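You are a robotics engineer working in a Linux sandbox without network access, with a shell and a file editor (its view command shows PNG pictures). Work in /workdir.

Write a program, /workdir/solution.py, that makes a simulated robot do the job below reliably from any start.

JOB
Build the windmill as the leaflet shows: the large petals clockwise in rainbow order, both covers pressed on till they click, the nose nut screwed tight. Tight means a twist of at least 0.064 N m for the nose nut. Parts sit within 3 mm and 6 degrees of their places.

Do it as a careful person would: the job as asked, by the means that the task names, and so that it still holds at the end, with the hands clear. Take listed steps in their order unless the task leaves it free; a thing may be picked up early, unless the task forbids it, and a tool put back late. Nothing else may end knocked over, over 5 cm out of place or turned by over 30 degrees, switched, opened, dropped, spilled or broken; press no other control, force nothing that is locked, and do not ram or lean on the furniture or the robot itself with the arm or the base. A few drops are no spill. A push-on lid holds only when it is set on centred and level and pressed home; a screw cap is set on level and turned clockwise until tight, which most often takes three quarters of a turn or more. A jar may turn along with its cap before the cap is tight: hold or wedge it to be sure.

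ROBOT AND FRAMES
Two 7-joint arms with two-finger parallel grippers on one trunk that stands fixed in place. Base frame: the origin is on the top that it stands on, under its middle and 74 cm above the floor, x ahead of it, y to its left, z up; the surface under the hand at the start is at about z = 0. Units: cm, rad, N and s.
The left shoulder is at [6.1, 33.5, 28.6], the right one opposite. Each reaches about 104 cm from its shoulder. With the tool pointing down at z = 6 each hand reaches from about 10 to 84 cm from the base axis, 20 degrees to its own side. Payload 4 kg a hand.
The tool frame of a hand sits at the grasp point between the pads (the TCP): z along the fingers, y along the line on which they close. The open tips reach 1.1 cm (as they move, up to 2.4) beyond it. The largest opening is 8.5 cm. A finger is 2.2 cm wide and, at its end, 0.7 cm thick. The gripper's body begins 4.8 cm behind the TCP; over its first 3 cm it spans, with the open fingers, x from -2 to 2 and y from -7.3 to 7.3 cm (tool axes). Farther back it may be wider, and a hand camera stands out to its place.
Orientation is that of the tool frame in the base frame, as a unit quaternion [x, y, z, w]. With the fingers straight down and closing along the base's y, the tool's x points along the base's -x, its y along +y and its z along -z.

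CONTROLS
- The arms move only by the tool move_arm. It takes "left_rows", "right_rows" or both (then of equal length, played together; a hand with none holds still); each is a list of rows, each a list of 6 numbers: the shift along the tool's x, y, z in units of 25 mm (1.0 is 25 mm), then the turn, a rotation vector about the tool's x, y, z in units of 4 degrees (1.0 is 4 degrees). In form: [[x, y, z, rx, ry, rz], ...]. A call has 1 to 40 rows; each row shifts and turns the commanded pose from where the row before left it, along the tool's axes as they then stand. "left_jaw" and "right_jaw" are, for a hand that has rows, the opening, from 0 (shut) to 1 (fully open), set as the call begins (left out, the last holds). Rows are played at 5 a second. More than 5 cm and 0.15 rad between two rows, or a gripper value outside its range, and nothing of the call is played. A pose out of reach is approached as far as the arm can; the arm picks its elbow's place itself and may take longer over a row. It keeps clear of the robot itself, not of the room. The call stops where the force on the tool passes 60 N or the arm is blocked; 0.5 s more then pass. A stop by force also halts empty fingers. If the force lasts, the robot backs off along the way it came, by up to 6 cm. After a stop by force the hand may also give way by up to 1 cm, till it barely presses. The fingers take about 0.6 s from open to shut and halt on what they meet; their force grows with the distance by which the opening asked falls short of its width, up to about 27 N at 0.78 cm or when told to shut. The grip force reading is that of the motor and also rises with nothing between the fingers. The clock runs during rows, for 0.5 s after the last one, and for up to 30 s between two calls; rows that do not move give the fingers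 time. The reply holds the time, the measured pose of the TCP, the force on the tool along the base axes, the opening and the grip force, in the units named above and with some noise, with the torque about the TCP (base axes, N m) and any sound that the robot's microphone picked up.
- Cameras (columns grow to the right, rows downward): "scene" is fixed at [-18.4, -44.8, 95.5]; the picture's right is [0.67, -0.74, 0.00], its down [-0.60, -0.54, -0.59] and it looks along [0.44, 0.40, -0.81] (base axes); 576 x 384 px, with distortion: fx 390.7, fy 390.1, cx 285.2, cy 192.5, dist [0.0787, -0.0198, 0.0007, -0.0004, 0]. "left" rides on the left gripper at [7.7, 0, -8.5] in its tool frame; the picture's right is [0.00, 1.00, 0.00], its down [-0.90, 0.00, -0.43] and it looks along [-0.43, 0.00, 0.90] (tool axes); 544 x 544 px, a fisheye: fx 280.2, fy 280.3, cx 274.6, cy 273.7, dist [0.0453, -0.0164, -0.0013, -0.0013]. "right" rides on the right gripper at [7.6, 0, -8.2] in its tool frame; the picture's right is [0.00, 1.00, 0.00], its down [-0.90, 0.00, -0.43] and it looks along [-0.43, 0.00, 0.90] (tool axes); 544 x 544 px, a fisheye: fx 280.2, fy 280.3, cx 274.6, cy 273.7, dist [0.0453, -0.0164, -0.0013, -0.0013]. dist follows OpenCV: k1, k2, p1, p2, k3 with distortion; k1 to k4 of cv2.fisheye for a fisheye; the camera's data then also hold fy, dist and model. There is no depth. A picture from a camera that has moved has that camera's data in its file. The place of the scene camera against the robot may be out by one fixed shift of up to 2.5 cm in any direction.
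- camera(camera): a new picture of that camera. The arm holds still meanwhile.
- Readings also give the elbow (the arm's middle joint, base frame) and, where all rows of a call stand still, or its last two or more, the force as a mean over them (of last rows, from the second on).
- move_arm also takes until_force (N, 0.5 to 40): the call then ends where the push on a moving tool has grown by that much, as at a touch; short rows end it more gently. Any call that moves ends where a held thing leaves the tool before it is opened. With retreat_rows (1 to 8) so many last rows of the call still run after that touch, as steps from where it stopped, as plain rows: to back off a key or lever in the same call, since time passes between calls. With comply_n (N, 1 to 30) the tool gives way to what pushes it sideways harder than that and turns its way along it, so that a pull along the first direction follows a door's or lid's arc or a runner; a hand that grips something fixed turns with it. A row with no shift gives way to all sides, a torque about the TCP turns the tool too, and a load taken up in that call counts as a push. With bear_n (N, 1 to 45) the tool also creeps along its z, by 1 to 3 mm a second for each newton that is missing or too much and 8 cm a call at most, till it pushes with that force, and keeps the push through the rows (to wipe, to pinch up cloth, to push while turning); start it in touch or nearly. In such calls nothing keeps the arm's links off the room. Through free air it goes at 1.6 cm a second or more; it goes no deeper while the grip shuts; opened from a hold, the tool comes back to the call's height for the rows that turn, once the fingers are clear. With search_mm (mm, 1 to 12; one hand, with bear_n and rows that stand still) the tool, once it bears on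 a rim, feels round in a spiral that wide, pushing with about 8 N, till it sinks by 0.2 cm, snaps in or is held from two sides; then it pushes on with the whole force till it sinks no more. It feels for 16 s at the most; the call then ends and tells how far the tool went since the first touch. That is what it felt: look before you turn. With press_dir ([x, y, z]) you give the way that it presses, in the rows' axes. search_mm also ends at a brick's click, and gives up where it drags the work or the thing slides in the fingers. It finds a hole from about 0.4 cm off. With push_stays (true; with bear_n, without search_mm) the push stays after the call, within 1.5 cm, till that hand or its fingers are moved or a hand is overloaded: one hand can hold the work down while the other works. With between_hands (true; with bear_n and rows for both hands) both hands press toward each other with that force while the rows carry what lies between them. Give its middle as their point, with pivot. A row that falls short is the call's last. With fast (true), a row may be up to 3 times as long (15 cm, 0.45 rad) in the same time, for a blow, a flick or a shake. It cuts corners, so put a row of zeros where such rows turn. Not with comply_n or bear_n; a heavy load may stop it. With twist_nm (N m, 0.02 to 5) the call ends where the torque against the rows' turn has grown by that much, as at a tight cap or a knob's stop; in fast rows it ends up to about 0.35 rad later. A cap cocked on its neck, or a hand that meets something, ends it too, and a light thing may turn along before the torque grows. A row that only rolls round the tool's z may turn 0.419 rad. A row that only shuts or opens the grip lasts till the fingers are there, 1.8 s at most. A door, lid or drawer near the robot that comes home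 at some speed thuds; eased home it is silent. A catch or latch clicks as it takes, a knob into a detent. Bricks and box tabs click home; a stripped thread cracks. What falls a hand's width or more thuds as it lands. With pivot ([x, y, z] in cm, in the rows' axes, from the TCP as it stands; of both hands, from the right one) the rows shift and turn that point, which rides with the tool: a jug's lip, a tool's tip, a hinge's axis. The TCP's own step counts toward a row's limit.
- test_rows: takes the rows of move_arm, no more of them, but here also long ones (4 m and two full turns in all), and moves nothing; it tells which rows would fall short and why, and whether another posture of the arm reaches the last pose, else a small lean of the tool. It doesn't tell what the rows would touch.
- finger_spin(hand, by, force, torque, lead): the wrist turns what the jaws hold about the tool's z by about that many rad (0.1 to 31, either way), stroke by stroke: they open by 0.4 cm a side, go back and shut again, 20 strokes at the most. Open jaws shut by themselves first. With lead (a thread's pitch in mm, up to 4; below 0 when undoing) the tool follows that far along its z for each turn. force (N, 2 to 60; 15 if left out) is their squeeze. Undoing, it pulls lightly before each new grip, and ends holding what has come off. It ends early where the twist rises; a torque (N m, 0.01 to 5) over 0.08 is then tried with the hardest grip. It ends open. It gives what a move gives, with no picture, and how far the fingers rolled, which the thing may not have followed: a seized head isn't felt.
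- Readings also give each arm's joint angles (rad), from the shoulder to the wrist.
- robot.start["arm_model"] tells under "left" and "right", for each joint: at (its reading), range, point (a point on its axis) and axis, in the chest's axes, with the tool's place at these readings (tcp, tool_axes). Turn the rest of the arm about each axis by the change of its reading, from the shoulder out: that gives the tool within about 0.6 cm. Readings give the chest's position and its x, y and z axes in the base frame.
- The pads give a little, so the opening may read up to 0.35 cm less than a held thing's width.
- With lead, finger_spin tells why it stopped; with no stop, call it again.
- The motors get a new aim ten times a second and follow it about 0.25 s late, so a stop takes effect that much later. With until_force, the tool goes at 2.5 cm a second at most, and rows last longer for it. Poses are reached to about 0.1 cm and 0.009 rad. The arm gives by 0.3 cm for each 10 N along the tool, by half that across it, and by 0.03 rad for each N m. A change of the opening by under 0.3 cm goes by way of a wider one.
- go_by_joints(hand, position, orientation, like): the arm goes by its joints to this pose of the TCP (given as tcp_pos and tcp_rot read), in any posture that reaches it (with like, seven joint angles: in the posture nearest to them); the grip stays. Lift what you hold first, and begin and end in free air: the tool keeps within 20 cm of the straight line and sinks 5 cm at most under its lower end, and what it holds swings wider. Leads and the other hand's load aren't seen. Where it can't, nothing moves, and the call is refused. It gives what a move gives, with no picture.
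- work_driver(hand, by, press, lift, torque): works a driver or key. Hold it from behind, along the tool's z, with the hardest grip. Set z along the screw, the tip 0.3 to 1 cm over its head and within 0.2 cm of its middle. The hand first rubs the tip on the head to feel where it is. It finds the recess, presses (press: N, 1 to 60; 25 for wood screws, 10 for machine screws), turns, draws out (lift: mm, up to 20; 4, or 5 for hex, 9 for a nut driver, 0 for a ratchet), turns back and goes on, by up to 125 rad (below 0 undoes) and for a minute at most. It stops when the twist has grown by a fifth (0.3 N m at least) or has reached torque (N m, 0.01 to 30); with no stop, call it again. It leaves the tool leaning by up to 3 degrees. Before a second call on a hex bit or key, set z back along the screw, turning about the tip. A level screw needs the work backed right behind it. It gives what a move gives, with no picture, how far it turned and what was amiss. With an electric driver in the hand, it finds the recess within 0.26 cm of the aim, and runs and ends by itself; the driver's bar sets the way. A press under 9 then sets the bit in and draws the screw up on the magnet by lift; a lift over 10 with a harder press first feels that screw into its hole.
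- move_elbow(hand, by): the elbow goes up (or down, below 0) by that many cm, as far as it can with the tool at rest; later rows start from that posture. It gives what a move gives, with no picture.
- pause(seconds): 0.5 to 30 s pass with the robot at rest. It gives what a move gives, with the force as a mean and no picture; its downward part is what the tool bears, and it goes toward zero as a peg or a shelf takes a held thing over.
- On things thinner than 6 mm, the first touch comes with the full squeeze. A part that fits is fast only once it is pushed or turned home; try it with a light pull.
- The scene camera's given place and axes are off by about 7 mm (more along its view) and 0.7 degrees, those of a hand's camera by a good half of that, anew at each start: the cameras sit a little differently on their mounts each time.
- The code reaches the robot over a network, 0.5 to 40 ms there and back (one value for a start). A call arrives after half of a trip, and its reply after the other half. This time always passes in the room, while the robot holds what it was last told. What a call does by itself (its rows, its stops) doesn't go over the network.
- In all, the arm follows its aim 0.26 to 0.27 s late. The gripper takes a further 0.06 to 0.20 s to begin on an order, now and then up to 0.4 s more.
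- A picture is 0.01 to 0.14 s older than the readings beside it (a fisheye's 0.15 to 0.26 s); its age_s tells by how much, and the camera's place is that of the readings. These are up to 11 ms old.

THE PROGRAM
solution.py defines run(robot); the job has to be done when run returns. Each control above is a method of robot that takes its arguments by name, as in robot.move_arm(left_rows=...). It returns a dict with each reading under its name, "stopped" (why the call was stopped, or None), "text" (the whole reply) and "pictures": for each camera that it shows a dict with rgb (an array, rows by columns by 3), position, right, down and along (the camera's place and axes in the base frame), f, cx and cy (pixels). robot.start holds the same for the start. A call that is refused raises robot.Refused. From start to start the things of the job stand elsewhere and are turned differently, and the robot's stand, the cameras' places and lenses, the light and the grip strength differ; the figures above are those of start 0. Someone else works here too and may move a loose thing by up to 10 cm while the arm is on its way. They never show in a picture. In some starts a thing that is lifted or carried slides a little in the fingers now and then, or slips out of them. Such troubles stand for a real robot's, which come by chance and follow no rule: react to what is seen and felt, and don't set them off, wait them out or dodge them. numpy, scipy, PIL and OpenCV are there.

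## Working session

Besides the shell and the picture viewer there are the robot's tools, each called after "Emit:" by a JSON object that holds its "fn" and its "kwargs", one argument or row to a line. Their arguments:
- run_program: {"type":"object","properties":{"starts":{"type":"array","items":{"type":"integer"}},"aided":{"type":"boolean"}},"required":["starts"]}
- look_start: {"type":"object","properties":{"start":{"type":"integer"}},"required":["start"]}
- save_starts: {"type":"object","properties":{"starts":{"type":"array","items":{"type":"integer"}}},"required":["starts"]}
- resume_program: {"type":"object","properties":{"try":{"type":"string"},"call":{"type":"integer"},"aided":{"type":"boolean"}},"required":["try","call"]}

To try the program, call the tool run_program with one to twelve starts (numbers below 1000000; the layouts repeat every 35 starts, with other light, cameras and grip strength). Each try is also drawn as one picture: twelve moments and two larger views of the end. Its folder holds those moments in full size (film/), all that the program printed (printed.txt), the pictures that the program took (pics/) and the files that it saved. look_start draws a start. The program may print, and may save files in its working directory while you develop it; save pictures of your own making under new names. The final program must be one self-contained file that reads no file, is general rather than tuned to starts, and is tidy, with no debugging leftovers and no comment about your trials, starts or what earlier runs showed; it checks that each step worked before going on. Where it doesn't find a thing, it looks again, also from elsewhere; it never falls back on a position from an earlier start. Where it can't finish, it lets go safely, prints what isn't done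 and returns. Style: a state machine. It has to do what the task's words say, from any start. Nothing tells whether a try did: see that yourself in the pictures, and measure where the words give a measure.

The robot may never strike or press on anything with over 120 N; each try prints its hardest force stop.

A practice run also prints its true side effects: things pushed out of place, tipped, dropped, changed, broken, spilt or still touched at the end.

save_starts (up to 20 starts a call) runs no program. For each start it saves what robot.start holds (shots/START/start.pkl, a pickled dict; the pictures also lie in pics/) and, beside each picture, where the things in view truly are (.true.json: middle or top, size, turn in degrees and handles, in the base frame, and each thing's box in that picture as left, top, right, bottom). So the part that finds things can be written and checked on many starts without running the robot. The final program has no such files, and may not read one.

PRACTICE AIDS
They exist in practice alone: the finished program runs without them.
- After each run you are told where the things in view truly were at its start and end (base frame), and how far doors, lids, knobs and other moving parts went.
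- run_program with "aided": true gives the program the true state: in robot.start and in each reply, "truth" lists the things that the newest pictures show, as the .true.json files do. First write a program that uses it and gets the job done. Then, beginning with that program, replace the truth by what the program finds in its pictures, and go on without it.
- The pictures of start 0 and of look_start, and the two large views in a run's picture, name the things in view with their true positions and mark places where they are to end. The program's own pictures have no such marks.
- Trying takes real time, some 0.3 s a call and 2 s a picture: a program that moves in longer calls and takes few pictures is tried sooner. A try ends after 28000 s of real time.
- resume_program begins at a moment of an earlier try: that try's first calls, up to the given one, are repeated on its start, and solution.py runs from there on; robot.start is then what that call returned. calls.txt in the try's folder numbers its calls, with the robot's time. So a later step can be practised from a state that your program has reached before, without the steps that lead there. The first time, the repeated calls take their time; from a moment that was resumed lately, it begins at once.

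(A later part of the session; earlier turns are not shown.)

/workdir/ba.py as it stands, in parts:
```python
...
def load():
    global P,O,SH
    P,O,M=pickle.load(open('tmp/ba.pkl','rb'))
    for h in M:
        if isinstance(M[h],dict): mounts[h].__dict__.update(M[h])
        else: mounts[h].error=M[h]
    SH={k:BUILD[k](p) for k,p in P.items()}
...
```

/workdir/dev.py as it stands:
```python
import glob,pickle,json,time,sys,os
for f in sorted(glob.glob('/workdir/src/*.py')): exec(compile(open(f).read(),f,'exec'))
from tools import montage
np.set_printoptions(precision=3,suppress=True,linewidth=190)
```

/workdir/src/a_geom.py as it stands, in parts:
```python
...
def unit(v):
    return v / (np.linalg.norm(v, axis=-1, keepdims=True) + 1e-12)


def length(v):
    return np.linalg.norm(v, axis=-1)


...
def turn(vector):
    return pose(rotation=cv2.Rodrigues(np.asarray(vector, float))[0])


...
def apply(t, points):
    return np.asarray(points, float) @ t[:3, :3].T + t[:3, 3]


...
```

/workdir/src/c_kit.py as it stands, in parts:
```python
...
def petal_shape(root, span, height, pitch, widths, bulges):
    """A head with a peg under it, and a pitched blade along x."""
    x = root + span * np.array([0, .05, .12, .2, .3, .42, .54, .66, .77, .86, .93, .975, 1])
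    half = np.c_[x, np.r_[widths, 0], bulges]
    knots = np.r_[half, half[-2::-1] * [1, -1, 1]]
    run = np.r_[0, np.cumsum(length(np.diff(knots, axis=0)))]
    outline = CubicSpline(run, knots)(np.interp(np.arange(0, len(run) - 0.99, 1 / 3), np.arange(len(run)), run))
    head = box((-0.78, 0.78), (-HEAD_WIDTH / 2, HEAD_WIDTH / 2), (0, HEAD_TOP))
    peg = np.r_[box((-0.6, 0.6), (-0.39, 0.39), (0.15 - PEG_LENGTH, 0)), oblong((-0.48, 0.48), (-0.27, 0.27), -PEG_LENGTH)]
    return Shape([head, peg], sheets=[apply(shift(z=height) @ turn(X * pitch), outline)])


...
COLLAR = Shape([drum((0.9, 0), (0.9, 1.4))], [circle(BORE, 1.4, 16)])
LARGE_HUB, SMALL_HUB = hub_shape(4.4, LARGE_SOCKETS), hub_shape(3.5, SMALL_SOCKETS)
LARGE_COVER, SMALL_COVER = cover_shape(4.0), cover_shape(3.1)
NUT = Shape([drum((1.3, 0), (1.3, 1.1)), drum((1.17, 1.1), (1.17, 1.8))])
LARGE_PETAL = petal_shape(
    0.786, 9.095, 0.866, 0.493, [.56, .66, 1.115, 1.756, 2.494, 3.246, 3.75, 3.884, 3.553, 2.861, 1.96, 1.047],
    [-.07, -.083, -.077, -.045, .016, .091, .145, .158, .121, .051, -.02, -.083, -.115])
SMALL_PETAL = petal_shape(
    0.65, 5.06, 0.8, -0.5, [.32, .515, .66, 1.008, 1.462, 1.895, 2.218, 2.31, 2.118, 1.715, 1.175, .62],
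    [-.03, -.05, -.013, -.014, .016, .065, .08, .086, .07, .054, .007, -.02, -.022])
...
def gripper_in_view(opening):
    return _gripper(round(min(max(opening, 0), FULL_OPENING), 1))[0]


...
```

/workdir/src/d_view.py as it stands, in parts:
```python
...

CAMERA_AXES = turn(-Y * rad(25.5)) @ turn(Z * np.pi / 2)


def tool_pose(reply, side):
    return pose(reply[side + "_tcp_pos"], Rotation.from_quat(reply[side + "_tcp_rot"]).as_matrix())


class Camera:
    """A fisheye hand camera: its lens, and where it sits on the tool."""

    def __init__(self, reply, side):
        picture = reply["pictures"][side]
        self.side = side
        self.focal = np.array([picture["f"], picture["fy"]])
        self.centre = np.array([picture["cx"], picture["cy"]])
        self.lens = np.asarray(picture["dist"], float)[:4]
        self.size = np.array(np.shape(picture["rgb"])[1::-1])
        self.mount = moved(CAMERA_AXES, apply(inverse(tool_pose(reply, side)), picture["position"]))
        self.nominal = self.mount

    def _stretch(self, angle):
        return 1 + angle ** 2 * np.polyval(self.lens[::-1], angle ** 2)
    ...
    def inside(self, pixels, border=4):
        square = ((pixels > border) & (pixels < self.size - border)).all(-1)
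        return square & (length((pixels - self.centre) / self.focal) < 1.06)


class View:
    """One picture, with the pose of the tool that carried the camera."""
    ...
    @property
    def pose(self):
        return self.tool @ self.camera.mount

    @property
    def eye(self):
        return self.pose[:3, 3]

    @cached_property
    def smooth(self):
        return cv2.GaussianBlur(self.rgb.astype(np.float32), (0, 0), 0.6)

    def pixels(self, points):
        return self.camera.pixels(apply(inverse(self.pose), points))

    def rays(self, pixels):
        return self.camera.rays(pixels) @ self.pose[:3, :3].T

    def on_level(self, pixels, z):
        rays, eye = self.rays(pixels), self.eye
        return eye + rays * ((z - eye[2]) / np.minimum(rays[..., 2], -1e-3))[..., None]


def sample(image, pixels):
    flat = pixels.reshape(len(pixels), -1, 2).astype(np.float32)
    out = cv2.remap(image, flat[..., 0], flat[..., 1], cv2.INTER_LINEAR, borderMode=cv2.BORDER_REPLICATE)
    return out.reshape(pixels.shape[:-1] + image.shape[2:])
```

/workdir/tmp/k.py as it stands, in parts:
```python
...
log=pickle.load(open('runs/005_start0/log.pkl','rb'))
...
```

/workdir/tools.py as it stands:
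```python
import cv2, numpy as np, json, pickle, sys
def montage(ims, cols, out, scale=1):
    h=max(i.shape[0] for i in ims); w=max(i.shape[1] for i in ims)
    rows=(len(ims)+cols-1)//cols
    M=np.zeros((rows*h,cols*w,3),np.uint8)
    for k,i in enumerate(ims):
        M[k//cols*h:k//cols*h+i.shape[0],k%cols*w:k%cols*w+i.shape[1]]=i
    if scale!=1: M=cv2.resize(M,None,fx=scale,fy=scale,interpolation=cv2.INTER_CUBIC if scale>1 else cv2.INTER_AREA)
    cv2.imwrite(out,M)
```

View /workdir/tmp/m.png

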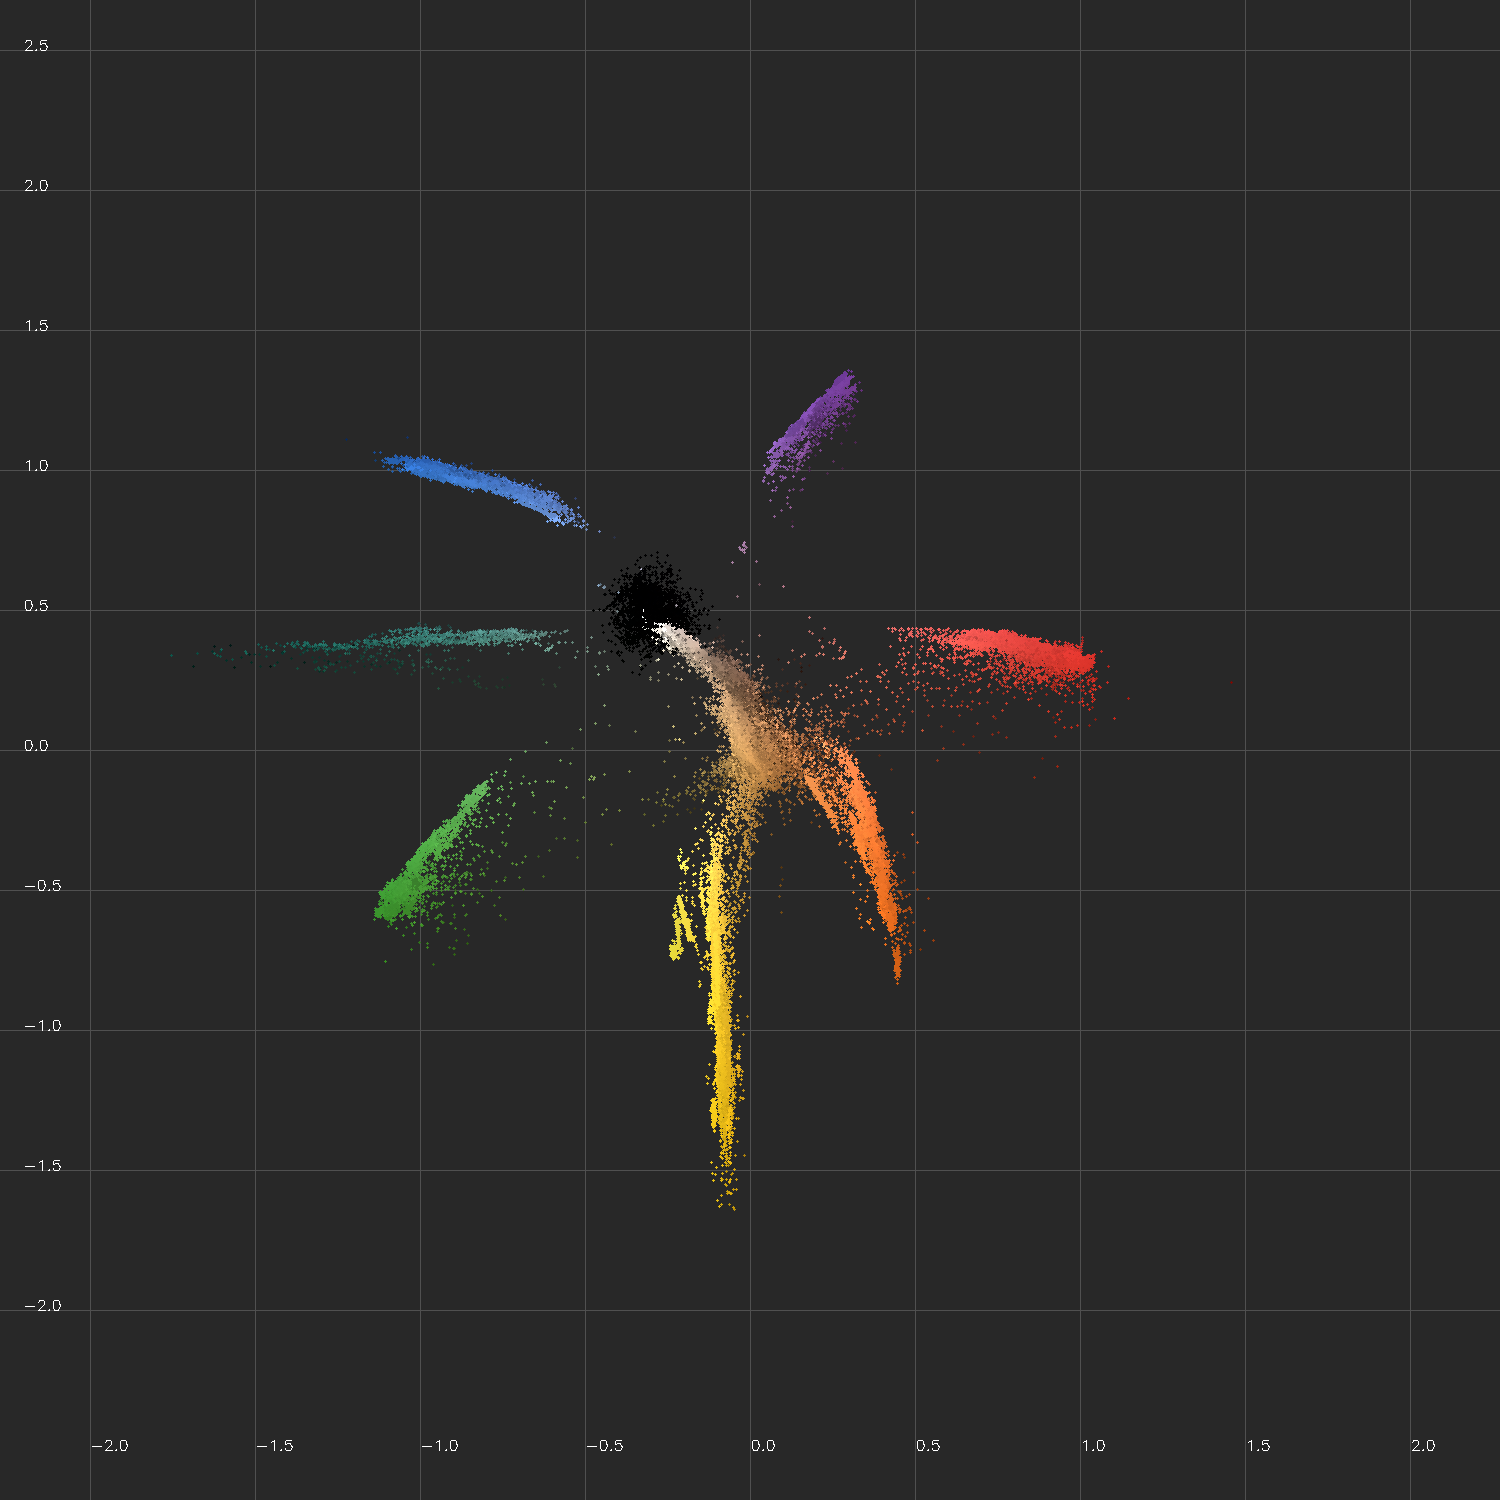

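```bash
cd /workdir && cat > src/b_shape.py <<'E'


# ----------------------------------------------------------------------------------------------
# Shapes: unions of convex solids, with the edges that a camera can see on them
# ----------------------------------------------------------------------------------------------

def box(x, y, z):
    return np.array(list(itertools.product(x, y, z)), float)


def circle(radius, z, n=32):
    a = np.arange(n) * 2 * np.pi / n
    return np.c_[radius * np.cos(a), radius * np.sin(a), np.full(n, z)]


def drum(*rings, n=32):
    """A round solid through rings given as (radius, height)."""
    return np.concatenate([circle(r, z, n) for r, z in rings])


def oblong(x, y, z):
    return np.array([[x[0], y[0], z], [x[1], y[0], z], [x[1], y[1], z], [x[0], y[1], z]], float)


def ring_normal(ring):
    return unit(np.cross(ring - ring.mean(0), np.roll(ring, -1, 0) - ring.mean(0)).sum(0))


def slab(ring, half):
    """A flat, convex solid that stands for a thin blade with this outline."""
    normal = ring_normal(ring)
    flat = ring - np.outer((ring - ring.mean(0)) @ normal, normal)
    return np.r_[flat + half * normal, flat - half * normal]


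def hull_edges(hull):
    """The edges of a convex solid as (from, to, one face's normal, the other's, outward, sharp)."""
    for i, (face, near) in enumerate(zip(hull.simplices, hull.neighbors)):
        for k in range(3):
            n1, n2 = hull.equations[i, :3], hull.equations[near[k], :3]
            if near[k] > i and n1 @ n2 < 0.9999:
                yield hull.points[face[k - 1]], hull.points[face[k - 2]], n1, n2, unit(n1 + n2), n1 @ n2 < 0.5


def ring_edges(ring, is_blade):
    """The same for the outline of a blade or of a hole."""
    normal = ring_normal(ring)
    for a, b in zip(ring, np.roll(ring, -1, 0)):
        out = unit(np.cross(b - a, normal))
        yield (a, b, normal, -normal, out, True) if is_blade else (a, b, normal, normal, -out, True)


class Shape:
    """solids: convex point sets. rims: outlines of holes. blades: outlines of thin sheets."""

    def __init__(self, solids, rims=(), blades=(), spacing=0.14):
        self.solids, self.blades = list(solids), list(blades)
        self.hulls = [ConvexHull(s) for s in self.solids + [slab(b, 0.04) for b in blades]]
        planes = [np.unique(h.equations.round(5), axis=0) for h in self.hulls]
        self.planes = np.concatenate(planes)
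        self.first_plane = np.cumsum([0] + [len(p) for p in planes[:-1]])
        edges = [hull_edges(h) for h in self.hulls[:len(solids)]]
        edges += [ring_edges(r, False) for r in rims] + [ring_edges(b, True) for b in blades]
        owner = np.array([k for k, group in enumerate(edges := [list(e) for e in edges]) for _ in group])
        a, b, n1, n2, outward, sharp = (np.array(column) for column in zip(*itertools.chain(*edges)))
        counts = np.maximum(1, np.round(length(b - a) / spacing)).astype(int)
        which = np.repeat(np.arange(len(a)), counts)
        along = np.concatenate([(np.arange(c) + 0.5) / c for c in counts])
        self.points = a[which] + (b - a)[which] * along[:, None]
        self.tangents, self.normals = unit(b - a)[which], (n1[which], n2[which])
        self.outward, self.sharp = outward[which], sharp[which]
        self.frames = [np.r_[s, self.points[owner[which] == k]] for k, s in enumerate(self.solids)]
        corners = np.concatenate(self.solids + self.blades)
        self.corners = corners[ConvexHull(corners).vertices]
        self.middle = (corners.min(0) + corners.max(0)) / 2
        self.radius = length(corners - self.middle).max()

    def hits(self, eye, points, short=0.0):
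        """Whether the lines from the eye to the points, less a last bit, pass through the shape."""
        far, rays = length(points - eye), unit(points - eye)
        near = length(np.cross(rays, self.middle - eye)) < self.radius
        out = np.zeros(len(points), bool)
        if near.any():
            slope = rays[near] @ self.planes[:, :3].T
            slope[np.abs(slope) < 1e-9] = 1e-9
            at = -(self.planes[:, :3] @ eye + self.planes[:, 3] + 0.012) / slope
            enter = np.maximum.reduceat(np.where(slope < 0, at, 0), self.first_plane, axis=1)
            leave = np.minimum.reduceat(np.where(slope > 0, at, 1e9), self.first_plane, axis=1)
            out[near] = ((enter < leave) & (enter < (far[near] - short)[:, None])).any(1)
        return out

    def distances(self, points):
        """A lower bound on the distance from each point to the shape, below zero inside it."""
        heights = points @ self.planes[:, :3].T + self.planes[:, 3]
        return np.maximum.reduceat(heights, self.first_plane, axis=-1).min(-1)

    def _scatter(self, count):
        """Random points on the outer surface, each with its normal times the area that it stands for."""
        triangles = np.concatenate([h.points[h.simplices] for h in self.hulls])
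        normals = np.concatenate([h.equations[:, :3] for h in self.hulls])
        areas = length(np.cross(triangles[:, 1] - triangles[:, 0], triangles[:, 2] - triangles[:, 0])) / 2
        random = np.random.default_rng(0)
        which = random.choice(len(areas), count, p=areas / areas.sum())
        points = np.einsum("nk,nkd->nd", random.dirichlet(np.ones(3), count), triangles[which])
        outer = self.distances(points + 0.02 * normals[which]) > 0
        return points[outer], normals[which][outer] * areas.sum() / count

    @cached_property
    def skin(self):
        """Evenly spread surface points, with their normals times the areas that they stand for."""
        points, normals = self._scatter(6000)
        chosen, nearest = [0], length(points - points[0])
        while len(chosen) < 170:
            chosen.append(nearest.argmax())
            nearest = np.minimum(nearest, length(points - points[chosen[-1]]))
        areas = np.bincount(cKDTree(points[chosen]).query(points)[1], length(normals))
        return points[chosen].astype(np.float32), (unit(normals[chosen]) * areas[:, None]).astype(np.float32)

    @cached_property
    def cloud(self):
        """Points all over the surface, about 3 mm apart, those on edges first."""
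        points = np.concatenate(self.solids + [self.points, self._scatter(12000)[0]])
        return points[np.unique(np.floor(points / 0.3), axis=0, return_index=True)[1]]

    @cached_property
    def rests(self):
        """The turns in which the shape can lie on a table, roughly."""
        hull, (points, normals) = ConvexHull(self.corners), self.skin
        centre = np.average(points, axis=0, weights=length(normals))
        heights = -(hull.equations[:, :3] @ centre + hull.equations[:, 3])
        downs = unit(hull.equations[:, :3])
        lowest = [d for d, h in zip(downs, heights) if h <= heights[downs @ d > 0.94].min() + 1e-6]
        return [Rotation.align_vectors(-Z, d)[0].as_matrix() for d in np.unique(np.round(lowest, 2), axis=0)]
E
sed -i 's/sheets=\[/blades=[/' src/c_kit.py
python3 - <<'E'
s=open('/workdir/src/d_view.py').read()
s=s.replace('''CAMERA_AXES = turn(-Y * rad(25.5)) @ turn(Z * np.pi / 2)
''','''CAMERA_AXES = turn(-Y * rad(25.5)) @ turn(Z * np.pi / 2)

WOOD, BROWN, WHITE, BLACK, RED, ORANGE, YELLOW, GREEN, TEAL, BLUE, PURPLE = range(11)
# Each colour as a line in the plane of log(red / green) and log(blue / green), both taken against the wood.
TINTS = {WOOD: ((0.06, -0.14), (-0.1, 0.24)), WHITE: ((-0.2, 0.39), (-0.3, 0.52)),
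         RED: ((0.35, 0.42), (1.05, 0.3)), ORANGE: ((0.25, 0.02), (0.45, -0.8)),
         YELLOW: ((-0.14, -0.33), (-0.08, -1.6)), GREEN: ((-0.65, 0.0), (-1.1, -0.6)),
         TEAL: ((-0.62, 0.42), (-1.7, 0.33)), BLUE: ((-0.5, 0.8), (-1.1, 1.05)), PURPLE: ((0.0, 0.85), (0.3, 1.35))}


@lru_cache(maxsize=None)
def tint_table():
    """The nearest colour for tints from -2 to 2, in hundredths."""
    stretch = np.array([1.4, 1.0])
    grid = (np.stack(np.mgrid[0:401, 0:401], -1) / 100 - 2) * stretch
    distances = []
    for a, b in np.array(list(TINTS.values())) * stretch:
        along = np.clip((grid - a) @ (b - a) / ((b - a) @ (b - a)), 0, 1)
        distances.append(length(grid - a - along[..., None] * (b - a)))
    return np.array(list(TINTS), np.uint8)[np.argmin(distances, 0)]
''')
s=s.replace('''        self.nominal = self.mount
''','''        self.wood = np.median(np.asarray(picture["rgb"])[40:290, 90:454].reshape(-1, 3), 0)
        self.grid = np.stack(np.meshgrid(*map(np.arange, self.size)), -1)
''')
s=s.replace('''    def pixels(self, points):
        return self.camera''','''    @cached_property
    def colours(self):
        logs = np.log((self.smooth + 8) / (self.camera.wood + 8))
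        tint = np.clip(np.round((logs[..., ::2] - logs[..., 1:2] + 2) * 100), 0, 400).astype(int)
        colours = tint_table()[tint[..., 0], tint[..., 1]]
        colours[(colours == WOOD) & (logs[..., 1] < -0.2) & (tint[..., 1] > 208)] = BROWN
        colours[(colours == WHITE) & (logs[..., 1] < -0.55)] = BLACK
        return colours

    def silhouette(self, shape, place, grow=0):
        mask = np.zeros(self.rgb.shape[:2], np.uint8)
        outlines = [self.pixels(apply(place, blade)) for blade in shape.blades]
        outlines += [cv2.convexHull(self.pixels(apply(place, f)).astype(np.float32))[:, 0] for f in shape.frames]
        for outline in outlines:
            cv2.fillPoly(mask, [np.round(outline * 8).astype(np.int32)], 1, shift=3)
        return grown(mask, grow)

    @cached_property
    def blind(self):
        """The pixels outside the lens or on the camera's own gripper."""
        return self.silhouette(gripper_in_view(self.opening), self.tool, 3) | ~self.camera.inside(self.camera.grid)

    def pixels(self, points):
        return self.camera''')
s+='''

def lookup(image, pixels):
    at = np.clip(np.round(pixels).astype(int), 0, np.array(image.shape[1::-1]) - 1)
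    return image[at[..., 1], at[..., 0]]


def grown(mask, by):
    disc = cv2.getStructuringElement(cv2.MORPH_ELLIPSE, (2 * abs(by) + 1,) * 2)
    return (cv2.dilate if by > 0 else cv2.erode)(mask.astype(np.uint8), disc) > 0
'''
open('/workdir/src/d_view.py','w').write(s)
E
cat >> dev.py <<'E'
PAL=np.array([[150,120,80],[80,50,30],[255,255,255],[0,0,0],[255,0,0],[255,140,0],[255,255,0],[0,200,0],[0,160,160],[0,80,255],[160,0,255]],np.uint8)[:,::-1]
def truth(s):
    th={}
    for c in ('scene','left','right'):
        for t in json.load(open(f'shots/{s}/pics/000_{c}.true.json'))['things']: th[(t['name'],tuple(t['centre']))]=t
    return list(th.values())
def start(s): return pickle.load(open(f'shots/{s}/start.pkl','rb'))
E
cat > tmp/v.py <<'E'
exec(open('dev.py').read())
ims=[]
for s in (0,1,2,7,9,12,15,16,17,18,21,22):
    st=start(s); h='left' if abs(st['left_tcp_pos'][1])<abs(st['right_tcp_pos'][1]) else 'right'
    v=View(st,Camera(st,h)); t=time.time(); c=v.colours; b=v.blind; print(time.time()-t)
    im=PAL[c].copy(); im[b]=im[b]//2+40; ims.append(im[:400])
montage(ims,3,'tmp/m.png',1.2)
for sh in (LARGE_PETAL,SMALL_PETAL,NUT,COLLAR,LARGE_HUB,LARGE_COVER): print(len(sh.cloud),[np.degrees(Rotation.from_matrix(r).as_euler('ZYX')[1:]).round() for r in sh.rests][:8],len(sh.rests))
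E
python3 tmp/v.py
```

```text
Traceback (most recent call last):
  File "/workdir/tmp/v.py", line 1, in <module>
    exec(open('dev.py').read())
    ~~~~^^^^^^^^^^^^^^^^^^^^^^^
  File "<string>", line 2, in <module>
  File "/workdir/src/b_shape.py", line 64
    owner = np.array([k for k, group in enumerate(edges := [list(e) for e in edges]) for _ in group])
                                                  ^^^^^^^^^^^^^^^^^^^^^^^^^^^^^^^^^
SyntaxError: assignment expression cannot be used in a comprehension iterable expression
```

View /workdir/tmp/m.png

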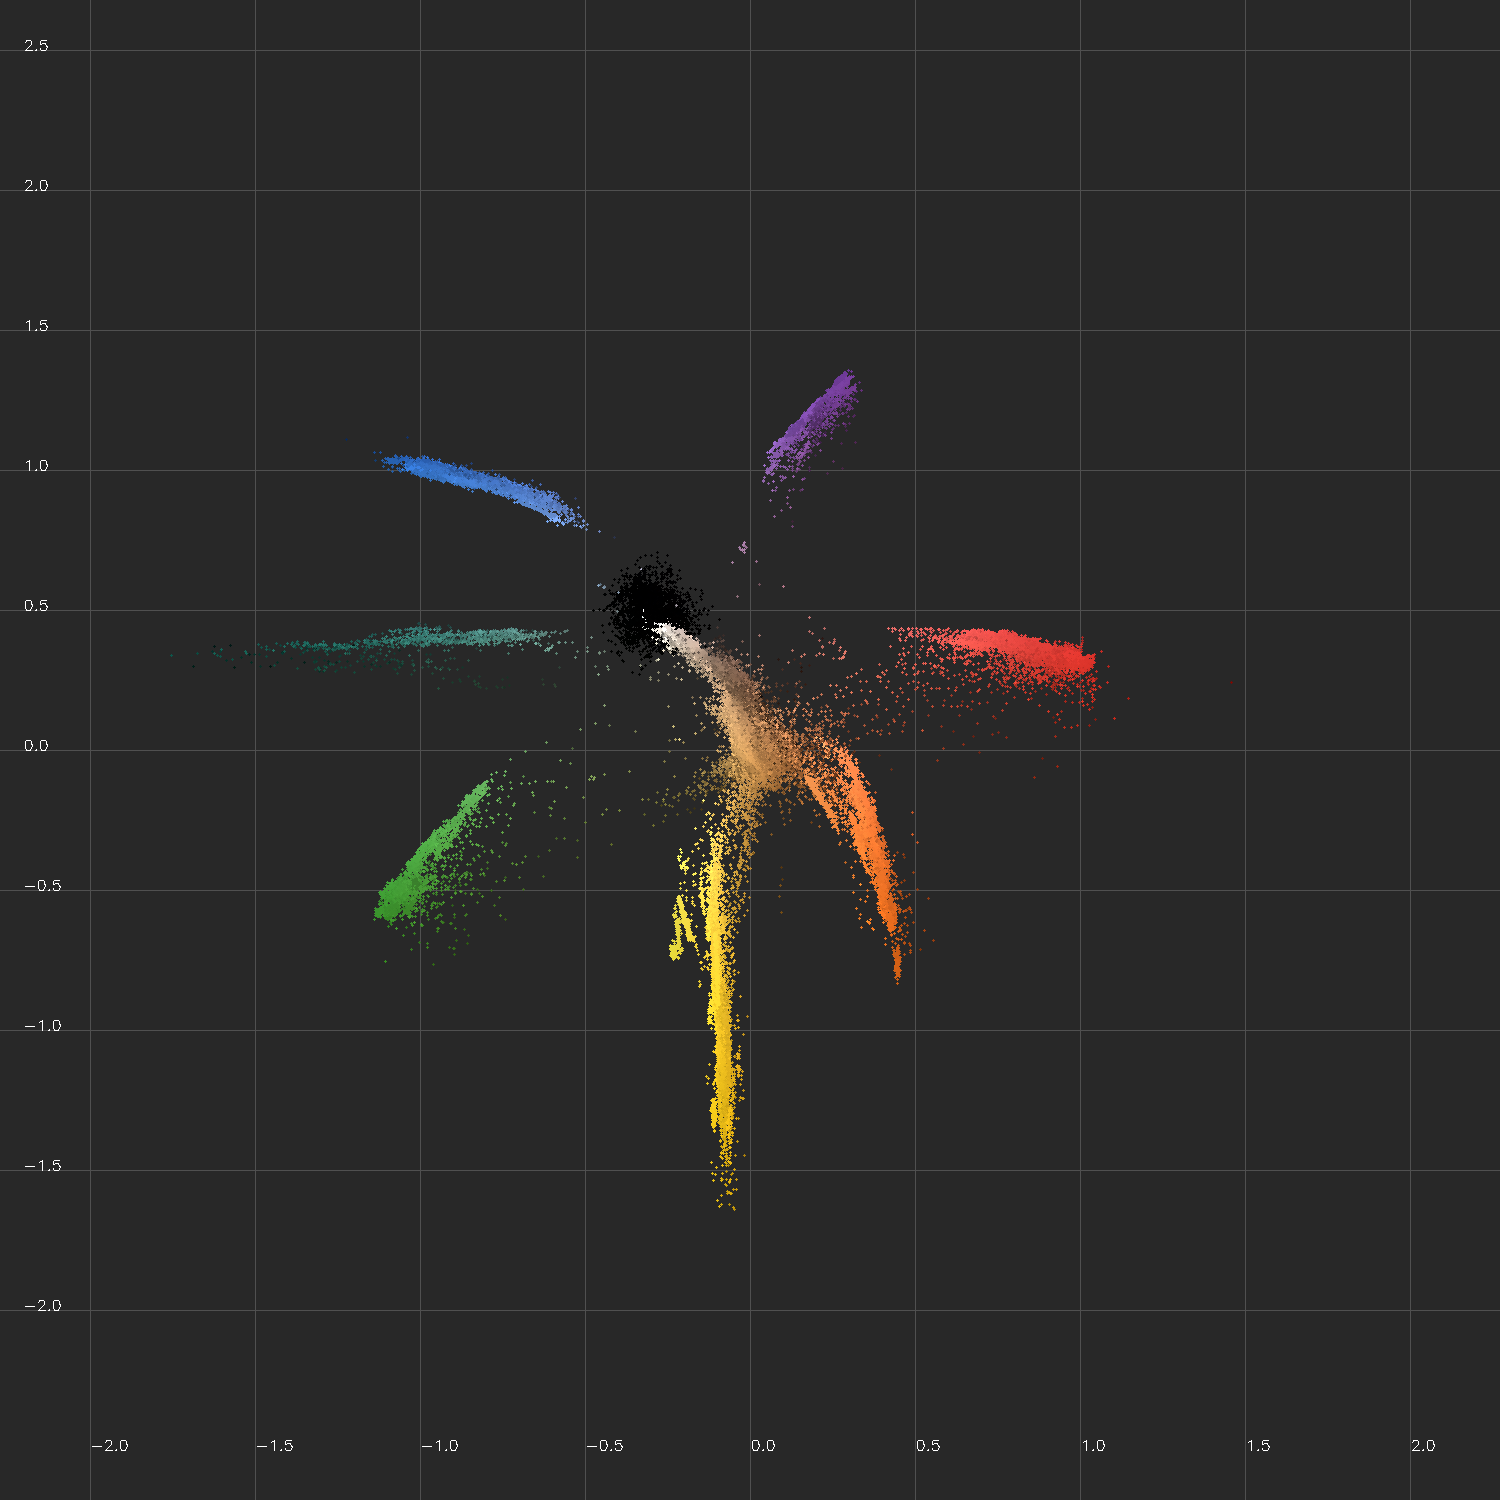

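```bash
cd /workdir && python3 - <<'E'
s=open('src/b_shape.py').read()
s=s.replace('''        edges = [hull_edges(h) for h in self.hulls[:len(solids)]]
        edges += [ring_edges(r, False) for r in rims] + [ring_edges(b, True) for b in blades]
        owner = np.array([k for k, group in enumerate(edges := [list(e) for e in edges]) for _ in group])
''','''        edges = [list(hull_edges(h)) for h in self.hulls[:len(solids)]]
        edges += [list(ring_edges(r, False)) for r in rims] + [list(ring_edges(b, True)) for b in blades]
        owner = np.repeat(np.arange(len(edges)), [len(group) for group in edges])
''')
open('src/b_shape.py','w').write(s)
E
rm tmp/m.png; python3 tmp/v.py
```

```text
0.6201117038726807
0.05418992042541504
0.05333137512207031
0.04415297508239746
0.04710721969604492
0.0460360050201416
0.04653644561767578
0.043354034423828125
0.0437471866607666
0.040411949157714844
0.045691728591918945
0.043651580810546875
1086 [array([-90.,   0.]), array([-52.,   0.]), array([ -25., -115.]), array([-23.,  91.]), array([  5., 152.]), array([ 12., -37.])] 6
521 [array([-90.,   0.]), array([-52.,   0.]), array([-15., 147.]), array([  10., -150.]), array([18., 46.])] 5
330 [array([0., 0.]), array([  0., 180.]), array([39., 90.])] 3
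142 [array([0., 0.]), array([  0., 180.]), array([39., 90.])] 3
2471 [array([-57., 118.]), array([ -57., -118.]), array([-29., 101.]), array([-27., 163.]), array([ -27., -163.]), array([  0., 105.]), array([  0., 148.]), array([0., 0.])] 17
1352 [array([0., 0.]), array([  0., 180.]), array([ 14., 162.]), array([34., 90.])] 4<sys>:0: UserWarning: Gimbal lock detected. Setting third angle to zero since it is not possible to uniquely determine all angles.
```

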